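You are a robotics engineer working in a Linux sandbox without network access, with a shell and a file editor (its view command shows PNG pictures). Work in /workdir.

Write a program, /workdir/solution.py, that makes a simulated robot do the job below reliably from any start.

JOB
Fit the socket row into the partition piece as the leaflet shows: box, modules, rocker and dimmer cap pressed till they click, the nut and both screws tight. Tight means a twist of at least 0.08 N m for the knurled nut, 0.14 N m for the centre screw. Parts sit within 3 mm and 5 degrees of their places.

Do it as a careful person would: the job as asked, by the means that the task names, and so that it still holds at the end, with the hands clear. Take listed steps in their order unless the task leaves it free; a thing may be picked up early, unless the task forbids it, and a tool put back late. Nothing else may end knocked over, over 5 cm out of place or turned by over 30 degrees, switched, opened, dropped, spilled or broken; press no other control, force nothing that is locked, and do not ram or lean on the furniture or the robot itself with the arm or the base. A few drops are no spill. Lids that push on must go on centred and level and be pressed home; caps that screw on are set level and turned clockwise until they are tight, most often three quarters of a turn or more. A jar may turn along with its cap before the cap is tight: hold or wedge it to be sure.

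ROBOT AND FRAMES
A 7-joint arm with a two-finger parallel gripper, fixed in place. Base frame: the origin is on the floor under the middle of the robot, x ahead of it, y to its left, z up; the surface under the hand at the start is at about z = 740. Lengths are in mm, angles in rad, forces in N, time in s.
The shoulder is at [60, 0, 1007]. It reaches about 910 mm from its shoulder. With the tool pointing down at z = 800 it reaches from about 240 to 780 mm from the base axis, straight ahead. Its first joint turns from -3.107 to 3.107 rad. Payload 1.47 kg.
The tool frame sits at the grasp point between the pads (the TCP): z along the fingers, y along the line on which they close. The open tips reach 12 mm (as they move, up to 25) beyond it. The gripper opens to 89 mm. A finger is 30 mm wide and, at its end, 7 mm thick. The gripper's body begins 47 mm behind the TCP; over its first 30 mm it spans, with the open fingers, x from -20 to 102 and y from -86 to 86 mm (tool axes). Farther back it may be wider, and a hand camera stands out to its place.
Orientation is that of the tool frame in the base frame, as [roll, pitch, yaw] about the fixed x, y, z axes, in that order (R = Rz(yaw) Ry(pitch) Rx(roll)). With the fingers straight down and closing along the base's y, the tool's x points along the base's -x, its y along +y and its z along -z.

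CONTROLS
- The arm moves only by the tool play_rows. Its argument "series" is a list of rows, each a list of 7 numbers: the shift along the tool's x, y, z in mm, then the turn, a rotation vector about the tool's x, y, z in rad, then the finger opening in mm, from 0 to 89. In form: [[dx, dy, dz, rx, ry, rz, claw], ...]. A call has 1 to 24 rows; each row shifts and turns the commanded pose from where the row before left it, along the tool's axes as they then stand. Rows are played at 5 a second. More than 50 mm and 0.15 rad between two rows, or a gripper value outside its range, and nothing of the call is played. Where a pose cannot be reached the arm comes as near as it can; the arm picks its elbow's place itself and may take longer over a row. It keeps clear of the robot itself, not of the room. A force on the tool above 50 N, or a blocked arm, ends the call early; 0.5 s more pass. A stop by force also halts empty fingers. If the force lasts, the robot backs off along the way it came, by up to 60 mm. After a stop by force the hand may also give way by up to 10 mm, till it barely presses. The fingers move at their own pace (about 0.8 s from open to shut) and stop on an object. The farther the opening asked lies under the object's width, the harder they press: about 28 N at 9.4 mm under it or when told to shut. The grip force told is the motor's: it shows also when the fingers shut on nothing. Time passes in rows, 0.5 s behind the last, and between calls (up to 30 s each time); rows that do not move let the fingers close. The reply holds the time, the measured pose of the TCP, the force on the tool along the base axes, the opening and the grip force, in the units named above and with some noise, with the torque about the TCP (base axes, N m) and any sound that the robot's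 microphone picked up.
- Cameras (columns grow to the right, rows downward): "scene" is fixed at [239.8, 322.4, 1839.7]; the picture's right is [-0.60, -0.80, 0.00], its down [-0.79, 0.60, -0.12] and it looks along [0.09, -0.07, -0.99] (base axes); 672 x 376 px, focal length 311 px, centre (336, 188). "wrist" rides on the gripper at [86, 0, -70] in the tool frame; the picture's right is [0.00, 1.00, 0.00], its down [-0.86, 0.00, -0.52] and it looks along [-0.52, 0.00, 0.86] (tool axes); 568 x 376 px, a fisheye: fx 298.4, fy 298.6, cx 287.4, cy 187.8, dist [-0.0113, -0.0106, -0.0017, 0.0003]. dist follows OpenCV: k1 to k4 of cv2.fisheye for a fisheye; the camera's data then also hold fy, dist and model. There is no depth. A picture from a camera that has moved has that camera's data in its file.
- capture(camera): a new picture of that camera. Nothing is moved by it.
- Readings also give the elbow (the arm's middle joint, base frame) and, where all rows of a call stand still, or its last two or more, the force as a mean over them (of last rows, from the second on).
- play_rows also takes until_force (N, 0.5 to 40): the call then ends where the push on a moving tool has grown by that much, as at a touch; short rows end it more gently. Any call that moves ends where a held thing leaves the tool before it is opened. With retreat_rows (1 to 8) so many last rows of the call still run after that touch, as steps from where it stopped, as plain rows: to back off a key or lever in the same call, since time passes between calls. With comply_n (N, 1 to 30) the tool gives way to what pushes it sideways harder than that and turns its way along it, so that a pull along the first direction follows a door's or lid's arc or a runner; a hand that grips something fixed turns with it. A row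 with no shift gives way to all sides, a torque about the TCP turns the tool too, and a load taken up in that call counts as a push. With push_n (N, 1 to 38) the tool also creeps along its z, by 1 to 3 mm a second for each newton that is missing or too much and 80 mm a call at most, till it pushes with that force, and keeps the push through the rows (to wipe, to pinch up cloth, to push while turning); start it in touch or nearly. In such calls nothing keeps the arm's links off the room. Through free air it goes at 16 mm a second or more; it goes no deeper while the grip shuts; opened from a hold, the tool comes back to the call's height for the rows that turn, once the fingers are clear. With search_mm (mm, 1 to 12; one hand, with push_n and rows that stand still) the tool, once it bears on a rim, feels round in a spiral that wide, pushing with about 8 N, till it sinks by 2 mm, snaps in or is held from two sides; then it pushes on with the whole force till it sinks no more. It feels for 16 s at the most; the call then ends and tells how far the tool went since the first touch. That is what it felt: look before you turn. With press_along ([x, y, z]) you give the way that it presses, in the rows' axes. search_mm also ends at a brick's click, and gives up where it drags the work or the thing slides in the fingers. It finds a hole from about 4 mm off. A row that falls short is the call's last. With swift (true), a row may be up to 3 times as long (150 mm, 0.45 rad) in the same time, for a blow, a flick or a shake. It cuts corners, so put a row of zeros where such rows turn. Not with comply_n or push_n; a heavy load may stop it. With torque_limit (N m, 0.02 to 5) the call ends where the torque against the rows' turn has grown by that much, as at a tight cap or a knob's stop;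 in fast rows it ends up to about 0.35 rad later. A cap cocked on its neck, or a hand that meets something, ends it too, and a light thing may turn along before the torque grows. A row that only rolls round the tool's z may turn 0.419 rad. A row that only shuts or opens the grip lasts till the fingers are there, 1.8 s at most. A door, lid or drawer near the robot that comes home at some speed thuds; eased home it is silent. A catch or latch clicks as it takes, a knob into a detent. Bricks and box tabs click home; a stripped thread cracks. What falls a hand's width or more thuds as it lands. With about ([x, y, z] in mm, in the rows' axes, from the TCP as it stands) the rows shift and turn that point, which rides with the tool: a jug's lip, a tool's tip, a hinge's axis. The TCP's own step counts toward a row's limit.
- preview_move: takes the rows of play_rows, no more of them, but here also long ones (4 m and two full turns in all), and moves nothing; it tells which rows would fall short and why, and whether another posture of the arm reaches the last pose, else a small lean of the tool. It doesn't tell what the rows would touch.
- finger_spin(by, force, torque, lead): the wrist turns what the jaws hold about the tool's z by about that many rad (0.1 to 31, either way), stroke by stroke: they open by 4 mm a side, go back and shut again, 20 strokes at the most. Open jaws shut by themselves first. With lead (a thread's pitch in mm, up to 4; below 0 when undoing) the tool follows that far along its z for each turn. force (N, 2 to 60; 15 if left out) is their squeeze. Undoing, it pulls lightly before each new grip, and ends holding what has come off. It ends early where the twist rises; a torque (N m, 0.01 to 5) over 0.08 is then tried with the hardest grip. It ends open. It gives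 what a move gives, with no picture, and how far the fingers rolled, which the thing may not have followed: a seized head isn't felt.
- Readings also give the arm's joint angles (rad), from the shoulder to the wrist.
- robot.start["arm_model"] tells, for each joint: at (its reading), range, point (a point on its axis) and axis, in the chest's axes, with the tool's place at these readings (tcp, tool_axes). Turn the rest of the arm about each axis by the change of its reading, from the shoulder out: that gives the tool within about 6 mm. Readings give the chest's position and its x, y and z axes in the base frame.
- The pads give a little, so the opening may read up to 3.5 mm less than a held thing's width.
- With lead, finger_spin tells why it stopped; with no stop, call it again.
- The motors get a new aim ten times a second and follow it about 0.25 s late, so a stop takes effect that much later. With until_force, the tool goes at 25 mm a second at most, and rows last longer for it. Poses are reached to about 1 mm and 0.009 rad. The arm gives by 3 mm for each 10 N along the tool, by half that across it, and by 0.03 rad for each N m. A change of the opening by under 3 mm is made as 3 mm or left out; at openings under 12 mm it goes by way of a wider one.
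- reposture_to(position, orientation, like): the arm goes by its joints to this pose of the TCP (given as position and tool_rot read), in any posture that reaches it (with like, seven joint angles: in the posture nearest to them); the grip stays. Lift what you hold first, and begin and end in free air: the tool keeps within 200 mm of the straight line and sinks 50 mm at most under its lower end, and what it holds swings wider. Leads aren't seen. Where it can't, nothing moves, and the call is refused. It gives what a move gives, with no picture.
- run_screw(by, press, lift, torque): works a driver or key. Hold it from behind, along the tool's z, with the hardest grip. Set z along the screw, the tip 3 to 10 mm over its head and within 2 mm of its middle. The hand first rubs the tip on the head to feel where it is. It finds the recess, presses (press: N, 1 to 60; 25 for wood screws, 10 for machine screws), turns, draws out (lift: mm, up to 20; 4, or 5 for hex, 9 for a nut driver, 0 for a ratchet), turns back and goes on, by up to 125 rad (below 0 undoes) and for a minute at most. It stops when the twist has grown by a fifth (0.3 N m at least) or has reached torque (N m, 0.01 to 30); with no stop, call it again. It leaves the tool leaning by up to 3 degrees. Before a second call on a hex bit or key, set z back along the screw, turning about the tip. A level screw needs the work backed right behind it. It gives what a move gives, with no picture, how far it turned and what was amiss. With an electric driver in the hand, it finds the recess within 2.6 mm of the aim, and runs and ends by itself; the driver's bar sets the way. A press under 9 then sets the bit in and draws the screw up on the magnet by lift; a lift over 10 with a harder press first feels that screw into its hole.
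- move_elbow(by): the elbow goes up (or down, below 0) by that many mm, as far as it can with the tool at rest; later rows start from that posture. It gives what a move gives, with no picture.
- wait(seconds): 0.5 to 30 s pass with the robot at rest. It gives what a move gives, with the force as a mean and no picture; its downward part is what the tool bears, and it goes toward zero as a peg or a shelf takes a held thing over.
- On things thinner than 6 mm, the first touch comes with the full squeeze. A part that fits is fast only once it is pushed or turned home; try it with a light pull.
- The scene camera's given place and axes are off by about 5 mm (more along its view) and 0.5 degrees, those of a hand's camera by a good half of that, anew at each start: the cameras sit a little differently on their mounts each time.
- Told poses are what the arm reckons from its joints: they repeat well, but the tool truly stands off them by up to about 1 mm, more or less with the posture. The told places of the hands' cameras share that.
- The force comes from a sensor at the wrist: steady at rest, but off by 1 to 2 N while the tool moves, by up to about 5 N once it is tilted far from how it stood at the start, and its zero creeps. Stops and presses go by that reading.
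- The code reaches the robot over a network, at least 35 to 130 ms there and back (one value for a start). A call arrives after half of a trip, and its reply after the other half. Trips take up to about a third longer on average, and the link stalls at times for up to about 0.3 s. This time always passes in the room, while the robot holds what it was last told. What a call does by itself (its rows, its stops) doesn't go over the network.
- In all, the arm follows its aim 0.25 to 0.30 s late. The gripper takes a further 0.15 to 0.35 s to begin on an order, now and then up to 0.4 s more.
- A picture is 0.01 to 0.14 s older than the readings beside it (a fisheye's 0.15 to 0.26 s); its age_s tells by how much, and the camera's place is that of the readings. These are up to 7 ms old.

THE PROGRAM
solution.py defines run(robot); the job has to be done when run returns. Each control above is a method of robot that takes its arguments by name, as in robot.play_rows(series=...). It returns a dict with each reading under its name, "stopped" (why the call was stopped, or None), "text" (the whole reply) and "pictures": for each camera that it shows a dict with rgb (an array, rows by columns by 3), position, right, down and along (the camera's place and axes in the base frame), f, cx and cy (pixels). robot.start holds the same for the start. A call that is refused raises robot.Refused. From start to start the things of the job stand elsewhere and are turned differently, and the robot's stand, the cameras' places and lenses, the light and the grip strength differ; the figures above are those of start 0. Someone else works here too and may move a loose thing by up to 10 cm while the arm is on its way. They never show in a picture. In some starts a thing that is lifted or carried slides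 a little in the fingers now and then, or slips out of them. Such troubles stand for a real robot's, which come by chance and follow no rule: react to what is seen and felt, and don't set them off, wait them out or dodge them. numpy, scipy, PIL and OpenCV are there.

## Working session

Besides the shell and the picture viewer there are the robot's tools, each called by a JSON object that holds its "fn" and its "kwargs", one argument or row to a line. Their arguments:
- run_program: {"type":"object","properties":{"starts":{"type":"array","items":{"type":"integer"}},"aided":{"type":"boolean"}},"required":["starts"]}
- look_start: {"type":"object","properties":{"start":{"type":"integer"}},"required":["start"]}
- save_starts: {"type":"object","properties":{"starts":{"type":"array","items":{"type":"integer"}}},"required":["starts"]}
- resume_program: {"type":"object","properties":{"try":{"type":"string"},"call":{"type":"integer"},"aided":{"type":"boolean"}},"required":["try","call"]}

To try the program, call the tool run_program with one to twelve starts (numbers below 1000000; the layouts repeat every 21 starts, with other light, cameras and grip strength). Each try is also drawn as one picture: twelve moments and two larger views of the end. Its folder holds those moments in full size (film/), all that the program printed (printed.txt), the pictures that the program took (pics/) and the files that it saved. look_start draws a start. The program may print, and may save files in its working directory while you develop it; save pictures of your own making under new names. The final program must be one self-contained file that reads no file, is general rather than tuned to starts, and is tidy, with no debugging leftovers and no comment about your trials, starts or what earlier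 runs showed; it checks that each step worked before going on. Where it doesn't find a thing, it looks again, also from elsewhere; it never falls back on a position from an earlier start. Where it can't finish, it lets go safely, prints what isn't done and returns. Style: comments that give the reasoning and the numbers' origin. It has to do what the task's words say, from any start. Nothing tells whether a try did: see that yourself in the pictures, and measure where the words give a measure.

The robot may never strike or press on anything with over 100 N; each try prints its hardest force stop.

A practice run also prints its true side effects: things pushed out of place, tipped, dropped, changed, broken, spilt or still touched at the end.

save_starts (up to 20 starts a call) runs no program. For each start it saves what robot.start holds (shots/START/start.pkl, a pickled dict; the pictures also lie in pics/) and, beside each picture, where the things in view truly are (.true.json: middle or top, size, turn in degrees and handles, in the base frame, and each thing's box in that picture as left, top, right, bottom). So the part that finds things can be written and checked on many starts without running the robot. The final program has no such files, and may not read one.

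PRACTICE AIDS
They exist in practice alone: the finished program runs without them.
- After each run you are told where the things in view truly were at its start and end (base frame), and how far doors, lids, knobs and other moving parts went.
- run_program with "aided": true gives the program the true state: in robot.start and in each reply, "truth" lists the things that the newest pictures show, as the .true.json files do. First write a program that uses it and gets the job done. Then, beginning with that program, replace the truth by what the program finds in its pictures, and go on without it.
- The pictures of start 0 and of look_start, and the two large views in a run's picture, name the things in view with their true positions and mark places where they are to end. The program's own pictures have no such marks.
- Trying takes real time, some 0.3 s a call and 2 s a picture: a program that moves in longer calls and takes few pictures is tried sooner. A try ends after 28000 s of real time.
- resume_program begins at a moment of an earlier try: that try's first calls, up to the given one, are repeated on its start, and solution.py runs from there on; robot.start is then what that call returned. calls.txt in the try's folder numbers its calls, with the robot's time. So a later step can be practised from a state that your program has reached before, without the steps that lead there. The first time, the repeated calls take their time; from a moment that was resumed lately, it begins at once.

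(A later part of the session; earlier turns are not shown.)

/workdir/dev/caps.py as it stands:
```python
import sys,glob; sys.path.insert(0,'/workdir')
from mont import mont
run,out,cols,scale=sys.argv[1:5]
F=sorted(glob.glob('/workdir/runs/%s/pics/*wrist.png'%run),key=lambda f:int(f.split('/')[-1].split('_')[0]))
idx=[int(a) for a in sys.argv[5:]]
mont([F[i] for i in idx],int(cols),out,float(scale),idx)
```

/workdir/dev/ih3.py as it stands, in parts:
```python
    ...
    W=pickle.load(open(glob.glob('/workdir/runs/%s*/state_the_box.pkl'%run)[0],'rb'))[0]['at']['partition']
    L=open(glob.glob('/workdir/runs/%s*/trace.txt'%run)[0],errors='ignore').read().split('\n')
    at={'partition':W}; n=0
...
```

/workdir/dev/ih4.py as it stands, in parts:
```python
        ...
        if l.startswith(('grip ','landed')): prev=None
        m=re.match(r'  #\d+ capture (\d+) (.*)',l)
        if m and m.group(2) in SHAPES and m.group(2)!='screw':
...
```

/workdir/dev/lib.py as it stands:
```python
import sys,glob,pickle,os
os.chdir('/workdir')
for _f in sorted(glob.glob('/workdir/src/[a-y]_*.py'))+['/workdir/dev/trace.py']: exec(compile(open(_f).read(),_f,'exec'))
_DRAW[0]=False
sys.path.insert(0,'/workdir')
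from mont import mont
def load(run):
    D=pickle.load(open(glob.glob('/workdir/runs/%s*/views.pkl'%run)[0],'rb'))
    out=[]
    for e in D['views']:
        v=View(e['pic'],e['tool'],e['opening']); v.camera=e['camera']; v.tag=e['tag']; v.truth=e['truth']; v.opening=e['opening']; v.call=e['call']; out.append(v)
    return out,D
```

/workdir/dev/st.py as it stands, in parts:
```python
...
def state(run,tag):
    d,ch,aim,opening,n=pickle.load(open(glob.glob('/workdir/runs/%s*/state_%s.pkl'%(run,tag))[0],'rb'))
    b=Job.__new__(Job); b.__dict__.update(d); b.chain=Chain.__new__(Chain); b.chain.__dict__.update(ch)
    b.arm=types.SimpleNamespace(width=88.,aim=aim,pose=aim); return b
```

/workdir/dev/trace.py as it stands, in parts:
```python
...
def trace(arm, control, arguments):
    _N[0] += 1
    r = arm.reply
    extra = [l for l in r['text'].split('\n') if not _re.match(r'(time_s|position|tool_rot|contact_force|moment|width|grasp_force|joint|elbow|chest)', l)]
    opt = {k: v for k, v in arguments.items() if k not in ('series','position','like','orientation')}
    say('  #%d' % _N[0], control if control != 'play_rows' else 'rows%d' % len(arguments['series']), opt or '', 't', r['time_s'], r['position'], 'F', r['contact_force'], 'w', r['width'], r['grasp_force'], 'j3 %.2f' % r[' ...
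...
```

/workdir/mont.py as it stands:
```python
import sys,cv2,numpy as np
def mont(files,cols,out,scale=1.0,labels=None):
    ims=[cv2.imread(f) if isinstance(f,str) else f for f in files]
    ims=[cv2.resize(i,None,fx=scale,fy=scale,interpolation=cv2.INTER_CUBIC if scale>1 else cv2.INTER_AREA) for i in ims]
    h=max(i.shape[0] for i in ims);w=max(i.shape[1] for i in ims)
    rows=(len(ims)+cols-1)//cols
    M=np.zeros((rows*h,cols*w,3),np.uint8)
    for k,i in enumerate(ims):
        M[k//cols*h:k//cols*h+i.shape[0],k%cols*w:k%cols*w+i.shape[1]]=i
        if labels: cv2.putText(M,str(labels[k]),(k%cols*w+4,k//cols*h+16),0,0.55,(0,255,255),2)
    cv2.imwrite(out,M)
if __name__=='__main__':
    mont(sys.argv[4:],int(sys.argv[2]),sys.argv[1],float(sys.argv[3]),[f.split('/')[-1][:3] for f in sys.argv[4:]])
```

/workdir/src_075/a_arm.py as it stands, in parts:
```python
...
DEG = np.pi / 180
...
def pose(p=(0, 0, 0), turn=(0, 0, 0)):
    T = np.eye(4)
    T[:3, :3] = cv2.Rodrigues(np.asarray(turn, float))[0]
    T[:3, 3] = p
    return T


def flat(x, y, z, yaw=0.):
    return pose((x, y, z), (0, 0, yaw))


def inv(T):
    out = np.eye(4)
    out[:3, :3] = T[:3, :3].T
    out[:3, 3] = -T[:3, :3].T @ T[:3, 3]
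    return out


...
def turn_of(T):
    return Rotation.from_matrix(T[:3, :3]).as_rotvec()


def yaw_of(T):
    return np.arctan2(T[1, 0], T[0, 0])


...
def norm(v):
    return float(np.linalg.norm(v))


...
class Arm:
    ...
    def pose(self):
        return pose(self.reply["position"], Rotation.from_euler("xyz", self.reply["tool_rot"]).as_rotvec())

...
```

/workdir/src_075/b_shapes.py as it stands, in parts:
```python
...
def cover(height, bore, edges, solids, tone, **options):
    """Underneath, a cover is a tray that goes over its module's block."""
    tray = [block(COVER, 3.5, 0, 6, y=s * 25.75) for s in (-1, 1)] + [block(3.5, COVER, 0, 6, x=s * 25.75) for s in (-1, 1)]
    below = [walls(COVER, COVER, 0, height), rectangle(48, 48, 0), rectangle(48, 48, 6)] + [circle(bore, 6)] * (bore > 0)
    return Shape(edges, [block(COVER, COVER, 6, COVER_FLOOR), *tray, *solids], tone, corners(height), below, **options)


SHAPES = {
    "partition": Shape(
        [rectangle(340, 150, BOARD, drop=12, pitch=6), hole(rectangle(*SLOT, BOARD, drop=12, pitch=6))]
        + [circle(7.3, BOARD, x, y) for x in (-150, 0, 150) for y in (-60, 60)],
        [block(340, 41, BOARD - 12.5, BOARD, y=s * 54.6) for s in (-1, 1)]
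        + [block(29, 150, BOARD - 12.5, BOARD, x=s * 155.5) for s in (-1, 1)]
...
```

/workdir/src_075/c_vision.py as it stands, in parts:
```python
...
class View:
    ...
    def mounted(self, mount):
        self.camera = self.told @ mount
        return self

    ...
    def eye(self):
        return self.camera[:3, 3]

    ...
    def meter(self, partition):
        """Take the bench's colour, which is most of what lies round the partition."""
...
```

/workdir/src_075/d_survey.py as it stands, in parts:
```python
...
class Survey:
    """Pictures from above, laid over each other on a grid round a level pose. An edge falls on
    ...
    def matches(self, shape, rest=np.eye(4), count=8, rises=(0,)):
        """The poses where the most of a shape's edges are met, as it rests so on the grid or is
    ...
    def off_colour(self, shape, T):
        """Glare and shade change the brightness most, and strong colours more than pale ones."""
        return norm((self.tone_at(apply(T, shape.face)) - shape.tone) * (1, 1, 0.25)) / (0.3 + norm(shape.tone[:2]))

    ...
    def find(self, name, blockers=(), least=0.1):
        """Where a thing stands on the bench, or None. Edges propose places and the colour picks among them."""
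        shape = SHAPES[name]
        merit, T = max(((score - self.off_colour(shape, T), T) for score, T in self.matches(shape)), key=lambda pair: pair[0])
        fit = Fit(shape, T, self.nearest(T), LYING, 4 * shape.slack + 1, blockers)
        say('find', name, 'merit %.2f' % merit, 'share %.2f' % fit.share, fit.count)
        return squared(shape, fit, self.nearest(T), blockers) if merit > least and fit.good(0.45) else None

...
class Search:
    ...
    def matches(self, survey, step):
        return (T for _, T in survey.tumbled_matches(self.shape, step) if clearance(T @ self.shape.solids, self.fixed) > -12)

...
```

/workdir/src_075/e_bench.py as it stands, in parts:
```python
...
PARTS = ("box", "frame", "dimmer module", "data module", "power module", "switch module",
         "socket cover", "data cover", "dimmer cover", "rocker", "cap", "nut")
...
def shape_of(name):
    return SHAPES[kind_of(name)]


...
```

```bash
cd /workdir && cat src/b_shapes.py
```

```text
# ---------------------------------------------------------------- shapes
# Sizes were measured in close pictures. A part's frame has its origin under its middle and
# its x along the row. An edge sample is: point, tangent, and the depth of the face under the
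# edge, given below 0 where the edge is rounded and shows only as an outline.

def stroke(a, b, count, drop=0.):
    a, b = np.array(a, float), np.array(b, float)
    share = 0.06 + 0.88 * (np.arange(count)[:, None] + 0.5) / count
    return np.c_[a + (b - a) * share, np.tile((b - a) / norm(b - a), (count, 1)), np.full(count, drop)]


def rectangle(length, width, z, x=0., y=0., drop=0., pitch=3.):
    corners = [(x + i * length / 2, y + j * width / 2, z) for i, j in ((-1, -1), (1, -1), (1, 1), (-1, 1))]
    return np.vstack([stroke(corners[i], corners[(i + 1) % 4], max(2, int((length, width)[i % 2] / pitch)), drop)
                      for i in range(4)])


def circle(diameter, z, x=0., y=0., drop=0.):
    a = np.linspace(0, 2 * np.pi, max(10, int(diameter * 1.3)), endpoint=False)
    return np.c_[x + diameter / 2 * np.cos(a), y + diameter / 2 * np.sin(a), 0 * a + z,
                 -np.sin(a), np.cos(a), 0 * a, 0 * a + drop]


def walls(length, width, low, high):
    """A block's foot and its upright edges."""
    return np.vstack([rectangle(length, width, low)] + [stroke((x, y, low), (x, y, high), int((high - low) / 3))
                                                        for x in (-length / 2, length / 2) for y in (-width / 2, width / 2)])


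def barrel(diameter, height):
    """Lines down a round part's side, every 15 degrees."""
    ends = diameter / 2 * np.exp(1j * np.arange(24) * np.pi / 12)
    return np.vstack([stroke((end.real, end.imag, 0), (end.real, end.imag, height), 10) for end in ends])


def hole(edges):
    """Outlines run with the material on their left, so a hole's runs the other way round."""
    return edges * (1, 1, 1, -1, -1, -1, 1)


def apply_edges(T, edges):
    return np.c_[apply(T, edges[:, :3]), edges[:, 3:6] @ T[:3, :3].T, edges[:, 6]]


def block(length, width, low, high, x=0., y=0.):
    """A solid is the matrix that takes the cube from -1 to 1 to it, so poses move it."""
    return pose((x, y, (low + high) / 2)) @ np.diag([length / 2, width / 2, (high - low) / 2, 1])


def beam(a, b, half):
    """A solid round the line from a to b."""
    solid = pose((a + b) / 2, Rotation.align_vectors([b - a], [UP])[0].as_rotvec())
    return solid @ np.diag([half, half, norm(b - a) / 2 + half / 2, 1])


def clearance(A, B, enough=40.):
    """The least gap between two sets of solids, by separating axes; below 0 they overlap."""
    apart = A[:, None, :3, 3] - B[None, :, :3, 3]
    size = [np.linalg.norm(S[:, :3, :3], axis=(1, 2)) for S in (A, B)]
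    i, j = np.nonzero(np.linalg.norm(apart, axis=2) < size[0][:, None] + size[1] + enough)
    if not len(i):
        return enough
    a, b = A[i, :3, :3].swapaxes(1, 2), B[j, :3, :3].swapaxes(1, 2)
    axes = np.concatenate([a, b, np.cross(a[:, :, None], b[:, None]).reshape(-1, 9, 3)], 1)
    lengths = np.linalg.norm(axes, axis=2)
    gaps = np.abs((axes * apart[i, j, None]).sum(2)) - np.abs(axes @ np.concatenate([a, b], 1).swapaxes(1, 2)).sum(2)
    return min(enough, np.where(lengths > 1e-3, gaps / (lengths + 1e-9), -1e3).max(1).min())


def lowest(solids):
    return (solids[:, 2, 3] - np.abs(solids[:, 2, :3]).sum(1)).min()


def hidden(eye, points, solids, grow=0.):
    """Which points have a solid between them and the eye."""
    if not len(solids):
        return np.zeros(len(points), bool)
    half = np.linalg.norm(solids[:, :3, :3], axis=1)[:, None]
    axes = solids[:, :3, :3] / half
    start = (eye - solids[:, None, :3, 3]) @ axes
    ray = (points - eye) @ axes + 1e-9
    a, b = (-half - grow - start) / ray, (half + grow - start) / ray
    enter, leave = np.minimum(a, b).max(2), np.maximum(a, b).min(2)
    return ((enter < leave) & (leave > 0) & (enter < 1)).any(0)


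def spots(xs, ys, z):
    return np.array([(x, y, z) for x in xs for y in ys], float)


class Shape:
    """tone is the colour at the points of face, as tone() gives it. slack is how many pixels an
    edge may be off: more on a bevel, which shows now one border, now the other. turn is the
    range of headings that look different. The edges below are sought only once it has tumbled."""

    def __init__(self, edges, solids, tone, face, below=(), slack=0.8, turn=(0, 180)):
        self.edges, self.solids, self.tone, self.face = np.vstack(edges), np.array(solids), np.array(tone), face
        self.slack, self.turn, self.round = slack, turn, turn == (0, 0)
        reach = np.abs(self.solids[:, :3, 3]) + np.abs(self.solids[:, :3, :3]).sum(2)
        self.length, self.width, self.height = reach.max(0) * (2, 2, 1)
        self.tumbled = copy(self)
        self.tumbled.edges, self.tumbled.tumbled = np.vstack([*edges, *below]), self.tumbled
        self.tumbled.slack = max(slack, 1.1)
        self.tumbled.samples = len(self.tumbled.edges) - 220 * self.round      # of a barrel's 24 lines only two show
        if self.round:
            self.tumbled.face = face - self.height / 2 * UP

    def middle(self, T):
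        return apply(T, self.height / 2 * UP)

    def showing(self, T, eye):
        """The edge samples that the part itself leaves in sight. Of the lines down a round
        part's side only those show that lie on its outline."""
        points = apply(T, self.edges[:, :3])
        shown = ~hidden(eye, points, T @ self.solids, -0.4)
        if self.round:
            ray, out = apply(inv(T), eye)[:2] - self.edges[:, :2], self.edges[:, :2]
            grazing = np.abs((ray * out).sum(1)) < np.sin(7.5 * DEG) * np.linalg.norm(ray, axis=1) * np.linalg.norm(out, axis=1)
            shown = np.where(self.edges[:, 5] > 0.99, grazing, shown)
        return shown


PITCH = 71.                                  # from one place of the row to the next
PLACES = (np.arange(4) - 1.5) * PITCH
BOARD = 62.5                                 # the partition's top over the bench
SLOT = (282., 68.2)                          # its opening
PLATE, BLOCK_TOP, BLOCK = 28., 38., 46.      # a module's plate, and the block that stands on it
BUSH = 10.                                   # the threaded bush on the dimmer module
RIM = 45.                                    # the box's rim over its bottom
FRAME_TOP, LEDGE = 12., 7.                   # the frame's face, and the ledge that bears the covers
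COVER, COVER_FLOOR = 55., 9.                 # a cover's side, and the floor that bears its screw
LEANING = pose(turn=(57 * DEG, 0, 0))        # the leaflet's slope
BIT, DRIVER = 6., 225.6                      # the driver's tip and top over the bench when it is in its block
HEAD, SHANK, SCREW = 9., 10.5, 15.           # a screw: width of the head, length under it and in all
# A screw's frame is that of one lying on head and tip, with the head over the origin and the
# tip toward -x. This is where its tip then is, with z up its axis.
SCREW_TIP = pose((0, 0, 4.8), (0, 76.5 * DEG, 0)) @ pose((0, 0, -12.5))
ON_HEAD = pose((0, 0, SCREW), (np.pi, 0, 0)) @ inv(SCREW_TIP)      # as a fallen one may land
WHITE, RED = (-0.12, 0.27, 0.39), (0.87, 0.2, -0.7)


def module(tone, *edges, extra=()):
    """Under the plate hangs a body with a catch on two sides."""
    return Shape([rectangle(70, 70, PLATE), rectangle(BLOCK, BLOCK, PLATE), rectangle(42, 42, BLOCK_TOP, drop=-10),
                  rectangle(5, 5, PLATE, y=30), rectangle(5, 5, PLATE, y=-30), *edges],
                 [block(70, 70, PLATE - 1.5, PLATE), block(38, 38, 0, PLATE), block(BLOCK, 12, 10, PLATE),
                  block(BLOCK, BLOCK, PLATE - 4, PLATE + 6), block(42, 42, PLATE, BLOCK_TOP), *extra],
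                 tone, spots((-15, 15), (-15, 15), BLOCK_TOP),
                 [walls(38, 38, 0, PLATE - 4), rectangle(BLOCK, BLOCK, PLATE - 1.5), rectangle(70, 70, PLATE - 1.5),
                  rectangle(5, 5, PLATE - 1.5, y=30), rectangle(5, 5, PLATE - 1.5, y=-30)])


def corners(z, out=19):
    return spots((-out, out), (-out, out), z)


def cover(height, bore, edges, solids, tone, **options):
    """Underneath, a cover is a tray that goes over its module's block."""
    tray = [block(COVER, 3.5, 0, 6, y=s * 25.75) for s in (-1, 1)] + [block(3.5, COVER, 0, 6, x=s * 25.75) for s in (-1, 1)]
    below = [walls(COVER, COVER, 0, height), rectangle(48, 48, 0), rectangle(48, 48, 6)] + [circle(bore, 6)] * (bore > 0)
    return Shape(edges, [block(COVER, COVER, 6, COVER_FLOOR), *tray, *solids], tone, corners(height), below, **options)


SHAPES = {
    "partition": Shape(
        [rectangle(340, 150, BOARD, drop=12, pitch=6), hole(rectangle(*SLOT, BOARD, drop=12, pitch=6))]
        + [circle(7.3, BOARD, x, y) for x in (-150, 0, 150) for y in (-60, 60)],
        [block(340, 41, BOARD - 12.5, BOARD, y=s * 54.6) for s in (-1, 1)]
        + [block(29, 150, BOARD - 12.5, BOARD, x=s * 155.5) for s in (-1, 1)]
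        + [block(340, 34, 0, BOARD - 12.5, y=s * 57) for s in (-1, 1)],
        (-0.34, 0.19, 0.24), spots((-100, -50, 50, 100), (-55, 55), BOARD),
        [rectangle(340, 150, BOARD - 12.5, pitch=6), rectangle(*SLOT, BOARD - 12.5, pitch=6), walls(340, 148, 0, BOARD - 12.5)]),
    # The leaflet leans back from its front edge, which is its origin; the slab stands for its prop too.
    "leaflet": Shape(
        [apply_edges(LEANING, stroke(a, b, count)) for a, b, count in
         (((-210, 0, 0), (210, 0, 0), 30), ((210, 0, 0), (210, 30, 0), 15), ((-210, 30, 0), (-210, 0, 0), 15))],
        [LEANING @ block(420, 316, -60, 0, y=158), block(420, 90, 0, 160, y=150)],
        (-0.08, 0.2, 0), apply(LEANING, spots(range(-190, 191, 20), (8, 30, 60), 0)), slack=1.5, turn=(-35, 35)),
    # The driver as it stands in its block: the cross on its top and the black pads on two sides.
    "driver": Shape(
        [rectangle(12, 2.7, DRIVER, pitch=1.5), rectangle(2.7, 12, DRIVER, pitch=1.5)]
        + [apply_edges(pose((0, s * 21.5, 163.7), (np.pi / 2, 0, 0)), rectangle(25.9, 64, 0, pitch=2)) for s in (-1, 1)],
        [block(42, 42, 120, DRIVER), block(26, 26, 92, 120), block(6, 6, BIT, 92)], RED, corners(DRIVER - 12, 11),
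        [walls(40, 40, 120, DRIVER), rectangle(40, 40, DRIVER), stroke((0, 0, BIT), (0, 0, 92), 20)]),
    # The block is as brown as the bench, so it is told by the driver that stands in it.
    "tool block": Shape(
        [rectangle(70, 105, 70), rectangle(12, 2.7, DRIVER, pitch=1), rectangle(2.7, 12, DRIVER, pitch=1)],
        [block(70, 105, 0, 70)], RED, corners(DRIVER, 11), slack=1.5),
    "box": Shape(
        [rectangle(286.6, 73.2, RIM, pitch=4), rectangle(276.4, 62.8, RIM, pitch=4)]
        + [circle(20, 3, x) for x in PLACES],
        [block(280.4, 2, 0, RIM, y=s * 32.4) for s in (-1, 1)] + [block(2, 66.8, 0, RIM, x=s * 139.2) for s in (-1, 1)]
        + [block(286, 5, RIM - 1, RIM, y=s * 34) for s in (-1, 1)] + [block(5, 73, RIM - 1, RIM, x=s * 140.7) for s in (-1, 1)]
        + [block(280, 66, 0, 2)] + [block(2, 64, 0, RIM - 3, x=x) for x in (-PITCH, 0, PITCH)]
        + [block(7, 7, 0, RIM + 1, x, s * 30) for x in PLACES for s in (-1, 1)],
        (0.77, -0.5, -0.87), spots(np.r_[PLACES - 18, PLACES + 18], (-12, 12), 3), [walls(280.4, 66.8, 0, RIM - 1)]),
    "frame": Shape(
        [rectangle(292.4, 79.4, FRAME_TOP, drop=-12, pitch=4)] + [rectangle(47, 47, LEDGE, x, pitch=4) for x in PLACES]
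        + [hole(rectangle(56, 56, FRAME_TOP, x, drop=5, pitch=4)) for x in PLACES],
        [block(294, 12.5, 0, FRAME_TOP, y=s * 34.25) for s in (-1, 1)]
        + [block(15, 81, 0, FRAME_TOP, x=x) for x in (-PITCH, 0, PITCH)]
        + [block(12.5, 81, 0, FRAME_TOP, x=s * 140.75) for s in (-1, 1)]
        + [block(280, 5, 0, LEDGE, y=s * 26) for s in (-1, 1)] + [block(24, 56, 0, LEDGE, x=x) for x in (-PITCH, 0, PITCH)]
        + [block(5, 56, 0, LEDGE, x=s * 132.5) for s in (-1, 1)],
        WHITE, spots((-PITCH, 0, PITCH), (-20, 0, 20), FRAME_TOP),
        [walls(294, 81, 0, FRAME_TOP)] + [rectangle(47, 47, 0, x, pitch=4) for x in PLACES]),
    "dimmer module": module((-0.8, -0.3, -0.1), extra=[block(BUSH, BUSH, BLOCK_TOP, 48), block(6, 6, 48, 60)]),
    "data module": module((-0.6, 0.9, -0.55), rectangle(5, 5, BLOCK_TOP), rectangle(12, 12, BLOCK_TOP, 14),
                          rectangle(12, 12, BLOCK_TOP, -14)),
    "power module": module((-0.11, 0.27, -0.8), rectangle(5, 5, BLOCK_TOP), circle(6, BLOCK_TOP, 9.5),
                           circle(6, BLOCK_TOP, -9.5)),
    "switch module": module((-0.13, 0.28, -0.08), rectangle(14, 24, BLOCK_TOP)),
    "socket cover": cover(
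        15, 5.3, [rectangle(COVER, COVER, 15, drop=15), hole(circle(38.1, 15, drop=6)), circle(5.3, COVER_FLOOR),
                  circle(5, COVER_FLOOR, 9.5), circle(5, COVER_FLOOR, -9.5)],
        [block(COVER, 8, 6, 15, y=s * 23.5) for s in (-1, 1)] + [block(8, COVER, 6, 15, x=s * 23.5) for s in (-1, 1)], RED),
    "data cover": cover(
        14, 5.3, [rectangle(16.8, 53.8, 14, s * 18.3, drop=5) for s in (-1, 1)]
        + [rectangle(12, 12, 14, s * 18, pitch=2) for s in (-1, 1)] + [circle(5.3, COVER_FLOOR)],
        [block(17.5, COVER, 6, 14, s * 18.75) for s in (-1, 1)], (-0.24, 0.43, 0.13)),
    "dimmer cover": cover(9, 10.6, [rectangle(COVER, COVER, 9, drop=9), circle(10.6, 9)], [], WHITE, turn=(0, 90)),
    "rocker": cover(13.2, 0, [rectangle(54, 54, 13.2, drop=13), stroke((-27, 0, 14), (27, 0, 14), 18)],
                    [block(54, 54, 6, 13.2)], (-0.13, 0.29, 0.1), slack=2.),
    # The cap is black but for the disc on its top; of its outline only the foot is sharp.
    "cap": Shape([circle(25.8, 22), circle(35.7, 20.5, drop=-20), circle(36.4, 0)],
                 [flat(0, 0, 0, a * DEG) @ block(35, 9.4, 0, 20.5) for a in range(0, 180, 30)] + [block(18, 18, 0, 22)],
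                 (-0.03, 0.1, -0.7), circle(31, 22)[:, :3], [circle(28.5, 0), barrel(36.2, 20)], slack=1.2, turn=(0, 0)),
    "nut": Shape([circle(21, 9, drop=9), circle(12, 9)],
                 [flat(0, 0, 0, a * DEG) @ block(20.4, 5.4, 0, 9) for a in range(0, 180, 30)],
                 (0.05, -0.3, -0.1), circle(16.5, 9)[:, :3], [circle(21, 0), circle(12, 0), barrel(21, 9)], turn=(0, 0)),
    # A hand screwdriver and a wooden strip with two holes are only in the way.
    "hand driver": Shape([rectangle(62, 32, 22, x=-57), rectangle(90, 5.4, 15, x=50, pitch=5)],
                         [block(106, 34, 0, 22, x=-53), block(100, 6, 0, 15, x=50)],
                         (-0.08, 0.23, -0.7), spots((-75, -60, -45), (-4, 4), 28), slack=2.5, turn=(0, 360)),
    "strip": Shape([rectangle(22, 90, 14), circle(5.4, 14, y=22.5), circle(5.4, 14, y=-22.5)], [block(22, 90, 0, 14)],
                   (0.07, -0.13, 0.05), spots((-4, 4), (-34, 0, 34), 14), slack=1.5),
    "screw": Shape([circle(HEAD, 0)], [SCREW_TIP @ block(4.5, 4.5, 0, SHANK), SCREW_TIP @ block(HEAD, HEAD, SHANK, SCREW)],
                   None, None),
}

# In the fingers a plain part may show no edge between its top and its near side, so its foot is
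# sought too. From that close the dark line on the rocker has two edges.
HELD = {**SHAPES,
        "dimmer cover": cover(9, 10.6, [SHAPES["dimmer cover"].edges, rectangle(COVER, COVER, 0)], [], WHITE),
        "rocker": cover(13.2, 0, [rectangle(54, 54, 13.2, drop=-13), rectangle(COVER, COVER, 0)]
                        + [stroke((-26, y, 14), (26, y, 14), 12) for y in (-0.55, 0.55)],
                        [block(54, 54, 6, 13.2)], WHITE, slack=1.2)}


@lru_cache
def fingers(opening):
    """The fingers in the tool's frame. Their outline was felt against an edge: 7 mm thick at
    the tip, 14 up to 40 mm from it, then widening to the knuckle."""
    end = tip(opening)
    steps = (7, 0, 10), (14, 10, 40), (19, 40, 46), (26, 46, 52), (34, 52, 56), (43, 56, 75)
    return np.array([block(30, thick, end - far, end - near, y=side * (opening + thick) / 2)
                     for side in (-1, 1) for thick, near, far in steps])


@lru_cache
def hand_body(opening):
    """As the scene camera shows them: the fingers' links, the tapering body, the wrist's last
    link, the camera and its stalk, and a small box on the back."""
    return np.array([block(30, opening + 90, -85, -47), block(46, 98, -75, -47), block(58, 98, -105, -75),
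                     block(76, 98, -150, -105), block(90, 100, -250, -150), block(36, 26, -102, -62, x=89),
                     block(44, 10, -128, -90, x=56), block(26, 38, -120, -78, x=-43)])


def hand(opening):
    return np.concatenate([fingers(opening), hand_body(opening)])
```

```bash
cd /workdir && cat src/c_vision.py
```

```text
# ---------------------------------------------------------------- pictures

class View:
    """A picture and its camera. mount is the error of the told camera pose, in its own axes."""

    def __init__(self, picture, tool=None, opening=0., on_tool=None):
        self.data, self.tool, self.opening = picture, tool, opening
        self.rgb = cv2.GaussianBlur(picture["rgb"].astype(np.float32), (0, 0), 0.6)
        axes = np.array([picture["right"], picture["down"], picture["along"]]).T
        self.told = self.camera = pose(picture["position"], Rotation.from_matrix(axes).as_rotvec())
        if on_tool is not None:
            self.told = self.camera = tool @ on_tool
        self.fingers = [] if tool is None else tool @ fingers(opening)
        self.burnt = np.inf
        self.explain(())

    def excuse_glare(self):
        """Ask for no edges where both sides are over 250 of the 255 grey levels. Only for a part whose
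        place is known: in a search, any corner of the white leaflet would then pass for a white part."""
        self.burnt = 250
        return self

    def mounted(self, mount):
        self.camera = self.told @ mount
        return self

    @property
    def eye(self):
        return self.camera[:3, 3]

    def project(self, points):
        data = self.data
        x, y, z = np.moveaxis((points - self.eye) @ self.camera[:3, :3], -1, 0)
        if "dist" in data:
            radius = np.hypot(x, y) + 1e-9
            angle = np.arctan2(radius, z)
            scale = angle * np.polyval([*data["dist"][::-1], 1], angle ** 2) / radius
        else:
            scale = 1 / np.maximum(z, 1e-3)
        return np.stack([data["f"] * scale * x + data["cx"], data.get("fy", data["f"]) * scale * y + data["cy"]], -1)

    def ground(self, pixels, height):
        """The points at that height which these pixels show."""
        data = self.data
        xy = (np.asarray(pixels, float) - (data["cx"], data["cy"])) / (data["f"], data.get("fy", data["f"]))
        radius = np.linalg.norm(xy, axis=-1, keepdims=True) + 1e-9
        angle = radius if "dist" in data else np.arctan(radius)
        for _ in range(5 * ("dist" in data)):
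            angle = radius / np.polyval([*data["dist"][::-1], 1], angle ** 2)
        ray = np.concatenate([xy / radius * np.sin(angle), np.cos(angle)], -1) @ self.camera[:3, :3].T
        return self.eye + ray * (height - self.eye[2]) / np.minimum(ray[..., 2:], -1e-3)

    def inside(self, pixels):
        """Within the picture, and within the fisheye's round field, which ends at 315 px."""
        height, width = self.rgb.shape[:2]
        u, v = pixels[..., 0], pixels[..., 1]
        good = (u > 4) & (u < width - 5) & (v > 4) & (v < height - 5)
        if "dist" in self.data:
            good &= (np.hypot(u - self.data["cx"], v - self.data["cy"]) < 305) & (v < height - 16)
        return good

    def sample(self, pixels, image=None):
        pixels = pixels.astype(np.float32)
        return cv2.remap(self.rgb if image is None else image, pixels[..., 0], pixels[..., 1], cv2.INTER_CUBIC).clip(0)

    def clear(self, solids):
        """A mask of the pixels that show neither the fingers nor these solids."""
        mask = self.inside(np.moveaxis(np.indices(self.rgb.shape[:2])[::-1], 0, -1)).astype(np.float32)
        for solid in (*self.fingers, *solids):
            # A fisheye bends long edges, so long solids are drawn piece by piece.
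            counts = np.ceil(np.linalg.norm(solid[:3, :3], axis=0) / 25).astype(int)
            lattice = np.stack(np.meshgrid(*(np.linspace(-1, 1, n + 1) for n in counts), indexing="ij"), -1)
            pixels = np.clip(self.project(apply(solid, lattice)), -2000, 2000).astype(np.int32)
            for i, j, k in np.ndindex(*counts):
                cv2.fillConvexPoly(mask, cv2.convexHull(pixels[i:i + 2, j:j + 2, k:k + 2].reshape(-1, 2)), 0)
        return cv2.erode(mask, np.ones((3, 3)))

    def explain(self, things):
        """Mark the edges of known things, given as shape and pose: new is low there, else 1."""
        self.new = np.ones(self.rgb.shape[:2], np.float32)
        solids = [T @ shape.solids for shape, T in things]
        for shape, T in things:
            edges = apply_edges(T, shape.tumbled.edges)
            edges = edges[~hidden(self.eye, edges[:, :3], np.concatenate(solids), -0.4)]
            ends = self.project(edges[:, None, :3] + edges[:, None, 3:6] * [[-3], [3]])
            cv2.polylines(self.new, np.round(ends.clip(-2000, 2000)).astype(np.int32), False, 0.25, 3)

    def new_at(self, pixels):
        rows, columns = pixels[:, ::-1].round().astype(int).clip(0, np.array(self.new.shape) - 1).T
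        return self.new[rows, columns]

    def meter(self, partition):
        """Take the bench's colour, which is most of what lies round the partition."""
        points = apply(partition, np.mgrid[-380:400:10, -200:200:10, 0:1].reshape(3, -1).T)
        colours = self.sample(self.project(points)[None])[0, self.sees(points, partition @ SHAPES["partition"].solids)]
        self.wood = np.median(colours, 0) if len(colours) else np.ones(3)
        for _ in range(3 * (len(colours) > 20)):
            off = np.linalg.norm(tone(colours, self.wood) * (1, 1, 0.3), axis=1)
            self.wood = np.median(colours[off <= np.median(off)], 0)
        return self

    def sees(self, points, blockers=()):
        return (self.inside(self.project(points)) & ~hidden(self.eye, points, self.fingers, 1.5)
                & ~hidden(self.eye, points, blockers, 0.5))

    def edges(self, shape, T, reach, blockers):
        """Look for the shape's edges within reach pixels of where pose T puts them. Gives the
        samples that should show, and the edge's pixel, normal and step in grey levels at each."""
        points = apply(T, shape.edges[:, :3])
        pixels = self.project(points)
        along = self.project(points + shape.edges[:, 3:6] @ T[:3, :3].T) - pixels
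        along /= np.linalg.norm(along, axis=1)[:, None] + 1e-9
        normal = along[:, ::-1] * [-1, 1]
        shown = self.sees(points, blockers) & shape.showing(T, self.eye)
        # A side face seen almost edge-on puts a second edge right next to the one sought.
        drop = shape.edges[:, 6]
        side = ((self.project(points - np.abs(drop[:, None]) * T[:3, 2]) - pixels) * normal).sum(1)
        shown &= np.where(drop < 0, side < -2, (side < 0.4) | (side > 3.5))
        shown &= self.sample(pixels[:, None] + normal[:, None] * [[-3], [0], [3]]).min((1, 2)) < self.burnt
        if not shown.any():
            return shown, pixels[shown], normal[shown], np.zeros(0)
        pixels, along, normal = pixels[shown], along[shown], normal[shown]
        offsets = np.arange(-reach - 0.75, reach + 0.76, 0.25)
        line = pixels[:, None] + offsets[:, None] * normal[:, None]
        profile = sum(self.sample(line + k * along[:, None]) for k in (-1, 0, 1)) / 3
        slope = np.linalg.norm(profile[:, 4:] - profile[:, :-4], axis=2)
        before, here, after, offsets = slope[:, :-2], slope[:, 1:-1], slope[:, 2:], offsets[3:-3]
        # Of the peaks the nearest fairly strong one is taken, so strength counts by its root.
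        merit = ((here >= before) & (here > after)) * np.sqrt(here) * np.exp(-0.5 * (offsets / reach) ** 2)
        best = np.arange(len(pixels)), merit.argmax(1)
        a, b, c = before[best], here[best], after[best]
        offset = offsets[best[1]] + 0.125 * np.clip((a - c) / np.minimum(a - 2 * b + c, -1e-6), -1, 1)
        return shown, pixels + offset[:, None] * normal, normal, (merit[best] > 0) * b


def settle(residuals, x, spread, pixel):
    """Robust least squares: residuals in pixels, x drawn toward 0 as far as spread says."""
    for _ in range(4):
        r = residuals(x)
        J = np.stack([(residuals(x + step) - r) / 1e-3 for step in np.diag(spread * 1e-3)], 1)
        # Neighbouring samples share their errors, so four of them count as one.
        weight = 0.25 / (pixel ** 2 + r ** 2)
        x = x - spread * np.linalg.solve(J.T @ (J * weight[:, None]) + np.eye(len(x)), J.T @ (weight * r) + x / spread)
    return x


# How far a pose may be from its guess: x, y, z in mm and turns about them in rad.
LYING = np.array([15, 15, 0.7, 0.002, 0.002, 0.3])
SEATED = np.array([1, 1, 1, 0.01, 0.01, 0.02])
TUMBLED = np.array([5, 5, 8, 0.2, 0.2, 0.15])
# Between the pads, in the tool's frame: as it was gripped, after it has sagged, and after it has slid any way.
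GRIPPED = np.array([1.5, 1.5, 0.4, 0.003, 0.005, 0.008])
SAGGED = np.array([0.3, 0.2, 2, 0.003, 0.02, 0.004])
SLID = np.array([2, 1, 3, 0.005, 0.05, 0.008])
MOUNT = np.array([2.5, 2.5, 5, 0.005, 0.005, 0.005])


class Fit:
    """The pose that lays a shape's edges on those of the pictures. With mount (the guess and
    its spread) the camera's mount is fitted along with it. share is the part of the edges that
    should show and were found within a pixel; strength counts faint ones less, since grain gives them too."""

    def __init__(self, shape, guess, views, spread=LYING, reach=6., blockers=(), mount=None, about=None):
        shape = shape if upright(guess) else shape.tumbled
        about = pose(apply(guess, (0, 0, shape.height))) if about is None else about

        def place(x):
            if mount:
                self.mount = mount[0] @ pose(x[6:9], x[9:])
                for view in views:
                    view.mounted(self.mount)
            return about @ pose(x[:3], x[3:6]) @ inv(about) @ guess

        def residuals(x):
            points = apply(place(x), shape.edges[:, :3])
            return np.concatenate([((view.project(points[shown]) - pixels) * normal).sum(1)[step > 4]
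                                   for view, (shown, pixels, normal, step) in zip(views, seen)])

        spread = np.r_[spread, mount[1] if mount else []]
        if shape.round and upright(guess) and spread[5] > 0.1:
            spread[5] = 1e-4        # a round part shows no turn
        x = np.zeros(len(spread))
        for reach in (reach, max(2., reach * 0.7), max(2., reach * 0.45), 2., 1.5):
            seen = [view.edges(shape, place(x), reach, blockers) for view in views]
            x = settle(residuals, x, spread, reach / 5)
        r = np.abs(residuals(x))
        self.pose, self.count = place(x), sum(shown.sum() for shown, *_ in seen)
        self.share = (r < shape.slack).sum() / max(self.count, 1)
        worth = np.concatenate([(step / (step + 10) * view.new_at(pixels))[step > 4]
                                for view, (_, pixels, _, step) in zip(views, seen)])
        self.strength = (worth / (1 + (r / shape.slack) ** 4)).sum() / max(self.count, 1)
        trace_fit(self, shape, views, seen)

    def good(self, share=0.6):
        return self.count >= 20 and self.share >= share
```

```bash
cd /workdir && cat > /tmp/i154.py <<'EOF'
import sys; sys.path.insert(0,'/workdir/dev')
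from lib import *
views,D=load('075_start154')
print(D.keys(), len(views))
S=pickle.load(open('runs/075_start154/state_the_box.pkl','rb'))
print(type(S), S.keys() if isinstance(S,dict) else '')
at=S['at'] if isinstance(S,dict) else S
P=at['partition']
print({k:(inv(P)@T)[:3,3].round() for k,T in at.items()})
vs=views[1:13]
for v in vs: v.meter(P)
sv=Survey(vs,P@pose((-20,50,0)),(500,330))
sol=np.concatenate([P@SHAPES['partition'].solids, at['leaflet']@SHAPES['leaflet'].solids])
sv.cover(sol)
sh=SHAPES['tool block']
for sc,T in sv.matches(sh,count=25):
    print('%.2f %.2f'%(sc,sv.off_colour(sh,T)),(inv(P)@T)[:3,3].round(), round(yaw_of(inv(P)@T)/DEG))
print('true',sv.off_colour(sh,at['tool block']))
EOF
python3 /tmp/i154.py; python3 dev/caps.py 075_start154 v/a.png 4 0.6 1 2 3 4 5 6 7 8 9 10 11 12
```

```text
dict_keys(['views']) 241
<class 'tuple'> Traceback (most recent call last):
  File "/tmp/i154.py", line 8, in <module>
    P=at['partition']
      ~~^^^^^^^^^^^^^
TypeError: tuple indices must be integers or slices, not str
```

View /workdir/v/a.png

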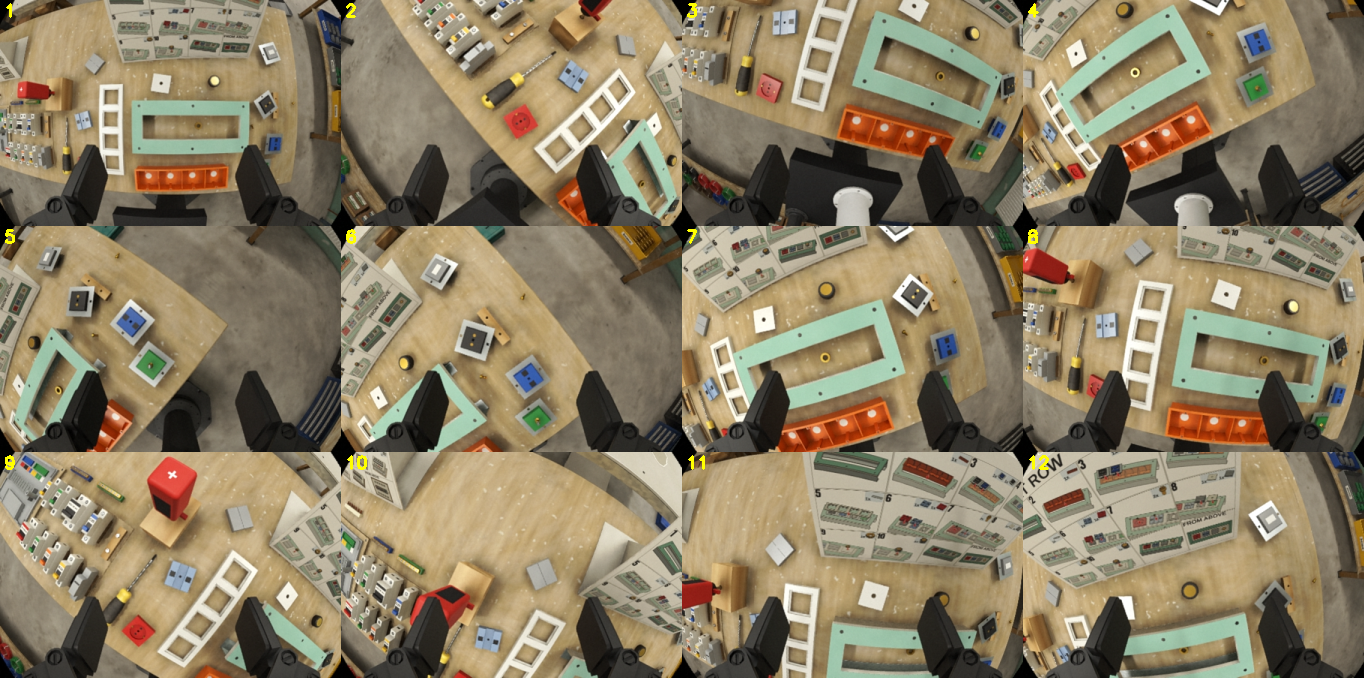

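```bash
cd /workdir && cat dev/t7.py | head -60; cat dev/st.py
```

```text
def go(b,first=None,last=None):
    steps=b.steps()
    if first: steps=steps[[s[0] for s in steps].index(first)+1:]
    for what,step,*a in steps:
        t=b.attempt(step,*a)
        if t: print('FAILED',what,t); return
        save(b,what)
        if what==last: return
    print('ALL DONE')
def run(robot):
  try: go(Job(robot))
  finally: dump()
exec(open('/workdir/dev/lib.py').read())
import types,time
def state(run,tag):
    d,ch,aim,opening,n=pickle.load(open(glob.glob('/workdir/runs/%s*/state_%s.pkl'%(run,tag))[0],'rb'))
    b=Job.__new__(Job); b.__dict__.update(d); b.chain=Chain.__new__(Chain); b.chain.__dict__.update(ch)
    b.arm=types.SimpleNamespace(width=88.,aim=aim,pose=aim); return b
```

```bash
cd /workdir && cat > /tmp/i154.py <<'EOF'
exec(open('/workdir/dev/st.py').read())
views,D=load('075_start154')
b=state('075_start154','the_box')
at=b.at
P=at['partition']
print({k:(inv(P)@T)[:3,3].round() for k,T in at.items()})
vs=views[1:13]
for v in vs: v.mounted(np.eye(4)); v.meter(P)
sv=Survey(vs,P@pose((-20,50,0)),(500,330))
sol=np.concatenate([P@SHAPES['partition'].solids, at['leaflet']@SHAPES['leaflet'].solids])
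sv.cover(sol)
sh=SHAPES['tool block']
for sc,T in sv.matches(sh,count=25):
    print('%.2f %.2f'%(sc,sv.off_colour(sh,T)),(inv(P)@T)[:3,3].round(), round(yaw_of(inv(P)@T)/DEG))
print('true',sv.off_colour(sh,at['tool block']))
print(b.mount[:3,3], turn_of(b.mount)/DEG, b.level)
EOF
python3 /tmp/i154.py; sed -n 1,8p runs/075_start154/trace.txt | cut -c1-200; grep -n "^mount\|^at " runs/075_start154/trace.txt
```

```text
{'partition': array([0., 0., 0.]), 'leaflet': array([-31., 220.,  -2.]), 'tool block': array([-440.,   96.,   -1.]), 'driver': array([-440.,   96.,   -1.]), 'frame': array([-253.,  -19.,    0.]), 'dimmer module': array([ 245., -146.,   -0.]), 'data module': array([289., -59.,   0.]), 'power module': array([249.,  72.,   0.]), 'switch module': array([277., 252.,  -0.]), 'socket cover': array([-358., -149.,   -1.]), 'data cover': array([-354.,   10.,   -2.]), 'dimmer cover': array([-92., 131.,   0.]), 'rocker': array([-320.,  201.,   -0.]), 'cap': array([ 72., 141.,   1.]), 'hand driver': array([-428.,  -81.,   -1.]), 'strip': array([299.,  71.,   0.]), 'first screw': array([387.,  80.,   0.]), 'second screw': array([207.,   1.,   0.]), 'nut': array([-340.,  -70.,    0.]), 'box': array([ 0.,  0., 18.])}
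0.42 0.83 [-119. -152.    0.] 91
0.42 10.25 [ -52. -149.    0.] 91
0.40 0.83 [  62. -146.    0.] 91
0.38 10.25 [  -2. -148.    0.] 91
0.38 0.82 [ -91. -151.    0.] 91
0.36 10.25 [  14. -148.    0.] 91
0.36 0.03 [-442.  100.    0.] 177
0.35 0.79 [ -68. -151.    0.] 91
0.35 10.25 [ -38. -149.    0.] 91
0.34 0.81 [  38. -146.    0.] 91
0.34 0.80 [  75. -145.    0.] 91
0.34 10.25 [ -23. -150.    0.] 91
0.32 0.84 [-106. -151.    0.] 91
0.32 0.83 [-157. -154.    0.] 91
0.31 0.77 [-257. -103.    0.] 91
0.30 0.84 [  96. -145.    0.] 91
0.30 0.83 [-133. -152.    0.] 91
0.29 10.25 [-122.   42.    0.] 91
0.28 10.25 [-139.   24.    0.] 180
0.27 0.79 [-257. -116.    0.] 91
0.26 10.25 [104.  26.   0.] 180
0.26 0.54 [ 35. -66.   0.] 89
0.26 0.58 [ 69. -64.   0.] 89
0.26 0.84 [-137. -170.    0.] 0
0.26 0.84 [-137. -136.    0.] 0
true 0.030789942832647927
[ 0.8  -0.91  5.55] [-0.46  0.27  0.21] 740.5022727742318
  #1 rows2  t 1.0 [396.4, 237.1, 1120.0] F [0.2, 0.2, -0.3] w 88.8 0.1 j3 -0.17 
  #2 reposture_to  t 4.6 [502.2, 0.2, 1196.6] F [0.3, 0.0, -0.4] w 88.8 0.2 j3 -0.01 
  #3 rows1  t 5.4 [502.2, -0.6, 1196.9] F [0.2, -0.3, -0.5] w 88.8 0.1 j3 -0.01 
  #4 capture 0 None
   fit 1 ['partition'] [498.17 -54.45 742.79] [ 0.01  0.01 89.86] share 0.99 n 250 str 0.77
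find partition merit 0.75 share 0.99 250
  #5 reposture_to  t 9.0 [323.8, 297.4, 1036.4] F [0.0, -0.5, -0.6] w 88.8 0.1 j3 0.02 
  #6 rows1  t 9.8 [324.2, 297.3, 1036.7] F [0.0, -0.5, -0.6] w 88.8 0.1 j3 0.01 
432:mount [ 0.8  -0.91  5.55] [-0.46  0.27  0.21] 740.5022727742318 0.9791288566243194 [ -0.08   0.09 -90.5 ]
465:at partition [0. 0. 0.] 0
466:at leaflet [-31.49 219.87  -1.67] 4
467:at tool block [-440.07   96.32   -0.79] 180
468:at driver [-440.07   96.32   -0.79] 180
469:at box [ -26.51 -161.96    0.36] 1
470:at frame [-253.03  -18.5     0.11] 90
471:at dimmer module [ 245.26 -146.27   -0.06] 0
472:at data module [289.43 -59.48   0.13] 87
473:at power module [249.11  72.14   0.25] 34
474:at switch module [276.99 252.11  -0.35] 110
475:at socket cover [-357.59 -149.04   -1.26] 80
476:at data cover [-353.68   10.03   -1.53] 15
477:at dimmer cover [-91.72 131.15   0.  ] 81
478:at rocker [-319.9   201.26   -0.22] 141
479:at cap [ 72.12 140.71   1.08] 0
480:at nut [23.96  0.73 -0.38] 0
481:at hand driver [-428.21  -81.31   -0.82] 86
482:at strip [298.59  71.22   0.49] 1
483:at first screw [387.    79.76   0.  ] -156
484:at second screw [207.21   0.8    0.  ] 127
```

```bash
cd /workdir && nproc && ls -d runs/07[05]_* | wc -l && cat > /tmp/rank.py <<'EOF'
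exec(open('/workdir/dev/st.py').read())
import re
run=sys.argv[1]
views,D=load(run)
b=state(run,'finding_the_parts')
at=b.at; P=at['partition']
txt=open(glob.glob('runs/%s*/trace.txt'%run)[0]).read().split('\n')
# captures before the mount line
n=0; last=0
for l in txt:
    m=re.search(r'capture (\d+)',l)
    if m: n=int(m.group(1))
    if l.startswith('find partition'): last=n
    if l.startswith('mount'): break
vs=views[last+1:n+1]
for v in vs: v.meter(P)
out=[]
def rep(name,sv):
    sh=SHAPES[name]
    c=[(sc-sv.off_colour(sh,T),norm((T-at[name])[:2,3])<12) for sc,T in sv.matches(sh,count=40)]
    tr=[i for i,(m,t) in enumerate(c) if t]
    f8=max([m for m,t in c[:8] if not t]); f40=max([m for m,t in c if not t])
    out.append('%s r%s %.2f f8 %.2f f40 %.2f'%(name.replace(' ','_'),tr[0] if tr else None,c[tr[0]][0] if tr else -9,f8,f40))
for v in vs: v.mounted(np.eye(4))
sv=Survey(vs[:12],P@pose((-20,50,0)),(500,330))
known=['partition','leaflet']
sol=lambda: np.concatenate([at[k]@shape_of(k).solids for k in known])
sv.cover(sol()); rep('tool block',sv)
sv=Survey([v.mounted(b.mount) for v in vs],P@pose((-20,50,0)),(500,330))
known+=['tool block','driver']
for name in PARTS+('hand driver','strip'):
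    if name not in at: continue
    sv.cover(sol()); rep(name,sv); known.append(name)
for o in out: print(run,o)
EOF
ls -d runs/07[05]_* | xargs -n1 basename | OMP_NUM_THREADS=1 timeout 560 xargs -P $(nproc) -n1 python3 /tmp/rank.py > /tmp/rank.txt 2>&1; wc -l /tmp/rank.txt; python3 - <<'EOF'
import collections
R=collections.defaultdict(list)
for l in open('/tmp/rank.txt'):
    p=l.split()
    if len(p)==8: R[p[1]].append((p[2][1:],float(p[3]),float(p[5]),float(p[7])))
    else: print(l[:150].rstrip())
for k,v in R.items():
    print(k,len(v),'ranks',sorted([int(x[0]) if x[0]!='None' else 99 for x in v])[-6:],'min true %.2f'%min(x[1] for x in v),'max f8 %.2f f40 %.2f'%(max(x[2] for x in v),max(x[3] for x in v)), 'min margin %.2f'%min(x[1]-x[3] for x in v))
EOF
```

```text
2
24
240 /tmp/rank.txt
tool_block 16 ranks [1, 1, 1, 1, 1, 2] min true 0.28 max f8 -0.14 f40 0.20 min margin 0.23
box 16 ranks [0, 0, 0, 0, 0, 0] min true 0.61 max f8 0.50 f40 0.50 min margin 0.11
frame 16 ranks [0, 0, 0, 0, 0, 0] min true 0.79 max f8 0.65 f40 0.65 min margin 0.21
dimmer_module 16 ranks [1, 1, 2, 2, 2, 3] min true 0.57 max f8 0.12 f40 0.13 min margin 0.51
data_module 16 ranks [0, 1, 1, 1, 1, 1] min true 0.59 max f8 0.16 f40 0.16 min margin 0.46
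power_module 16 ranks [0, 0, 0, 0, 0, 0] min true 0.60 max f8 0.38 f40 0.38 min margin 0.24
switch_module 16 ranks [0, 0, 0, 0, 0, 0] min true 0.55 max f8 0.43 f40 0.43 min margin 0.23
socket_cover 16 ranks [0, 0, 0, 0, 0, 0] min true 0.45 max f8 -0.04 f40 -0.04 min margin 0.53
data_cover 16 ranks [0, 0, 0, 0, 0, 0] min true 0.64 max f8 0.38 f40 0.38 min margin 0.38
dimmer_cover 16 ranks [0, 0, 0, 0, 0, 0] min true 0.86 max f8 0.55 f40 0.55 min margin 0.35
rocker 16 ranks [0, 0, 0, 0, 0, 0] min true 0.60 max f8 0.23 f40 0.23 min margin 0.46
cap 16 ranks [0, 0, 0, 0, 0, 0] min true 0.41 max f8 0.17 f40 0.17 min margin 0.29
nut 16 ranks [0, 0, 0, 0, 0, 0] min true 0.32 max f8 0.15 f40 0.15 min margin 0.22
hand_driver 16 ranks [0, 0, 0, 0, 0, 0] min true 0.41 max f8 0.41 f40 0.41 min margin 0.10
strip 16 ranks [0, 0, 0, 0, 0, 0] min true 0.54 max f8 0.40 f40 0.40 min margin 0.26
```

```bash
cd /workdir && grep "tool_block" /tmp/rank.txt && cat > /tmp/i154.py <<'EOF'
exec(open('/workdir/dev/st.py').read())
views,D=load('075_start154')
b=state('075_start154','finding_the_parts')
true=b.at['tool block']; sh=SHAPES['tool block']
for v in views: v.mounted(np.eye(4))
i=0
for attempt in range(3):
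    v=views[i]; i+=1
    frame=flat(*b.chain.shoulder[:2],740.,0)@pose((480,0,0))
    s=Survey([v],frame,(400,620),3.); v.meter(next(s.matches(SHAPES['partition']))[1]); T=s.find('partition',least=0.4)
    away=(T[:3,3]-b.chain.shoulder)@T[:3,1]>0
    P=flat(*T[:2,3],740.,yaw_of(T)+np.pi*(not away))
    vs=[]
    for k in range(3):
        vs+=[w.meter(P) for w in views[i:i+12]]; i+=12
        sv=Survey(vs,P@pose((-20,50,0)),(500,330))
        sv.cover(np.concatenate([P@SHAPES['partition'].solids,b.at['leaflet']@SHAPES['leaflet'].solids]))
        c=[(sc-sv.off_colour(sh,T),norm((T-true)[:2,3])<12) for sc,T in sv.matches(sh,count=40)]
        print(attempt,k,[(j,round(m,2)) for j,(m,t) in enumerate(c) if t],'false',round(max(m for m,t in c if not t),2),flush=True)
EOF
python3 /tmp/i154.py
```

```text
070_start127 tool_block r0 0.39 f8 -0.40 f40 -0.24
070_start126 tool_block r2 0.30 f8 -0.14 f40 -0.14
070_start128 tool_block r0 0.33 f8 -0.42 f40 -0.18
070_start129 tool_block r0 0.49 f8 -0.23 f40 -0.08
070_start130 tool_block r1 0.32 f8 -0.23 f40 -0.23
070_start131 tool_block r1 0.35 f8 -0.33 f40 -0.16
070_start132 tool_block r1 0.35 f8 -0.26 f40 -0.26
070_start133 tool_block r0 0.44 f8 -0.41 f40 0.20
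070_start134 tool_block r0 0.43 f8 -0.36 f40 0.20
070_start135 tool_block r1 0.34 f8 -0.39 f40 -0.39
070_start136 tool_block r0 0.40 f8 -0.20 f40 -0.20
070_start137 tool_block r0 0.44 f8 -0.23 f40 0.15
075_start150 tool_block r0 0.44 f8 -0.28 f40 -0.14
075_start146 tool_block r1 0.43 f8 -0.34 f40 0.12
075_start151 tool_block r0 0.41 f8 -0.24 f40 -0.24
075_start152 tool_block r1 0.28 f8 -0.30 f40 -0.30
0 0 [(5, np.float64(0.34))] false -0.33
0 1 [(11, np.float64(0.27))] false 0.11
0 2 [(10, np.float64(0.29))] false -0.37
1 0 [(3, np.float64(0.35))] false -0.35
1 1 [(11, np.float64(0.28))] false 0.1
1 2 [(7, np.float64(0.3))] false -0.3
2 0 [(13, np.float64(0.3))] false -0.33
2 1 [(8, np.float64(0.3))] false 0.03
2 2 [(6, np.float64(0.32))] false -0.34
```

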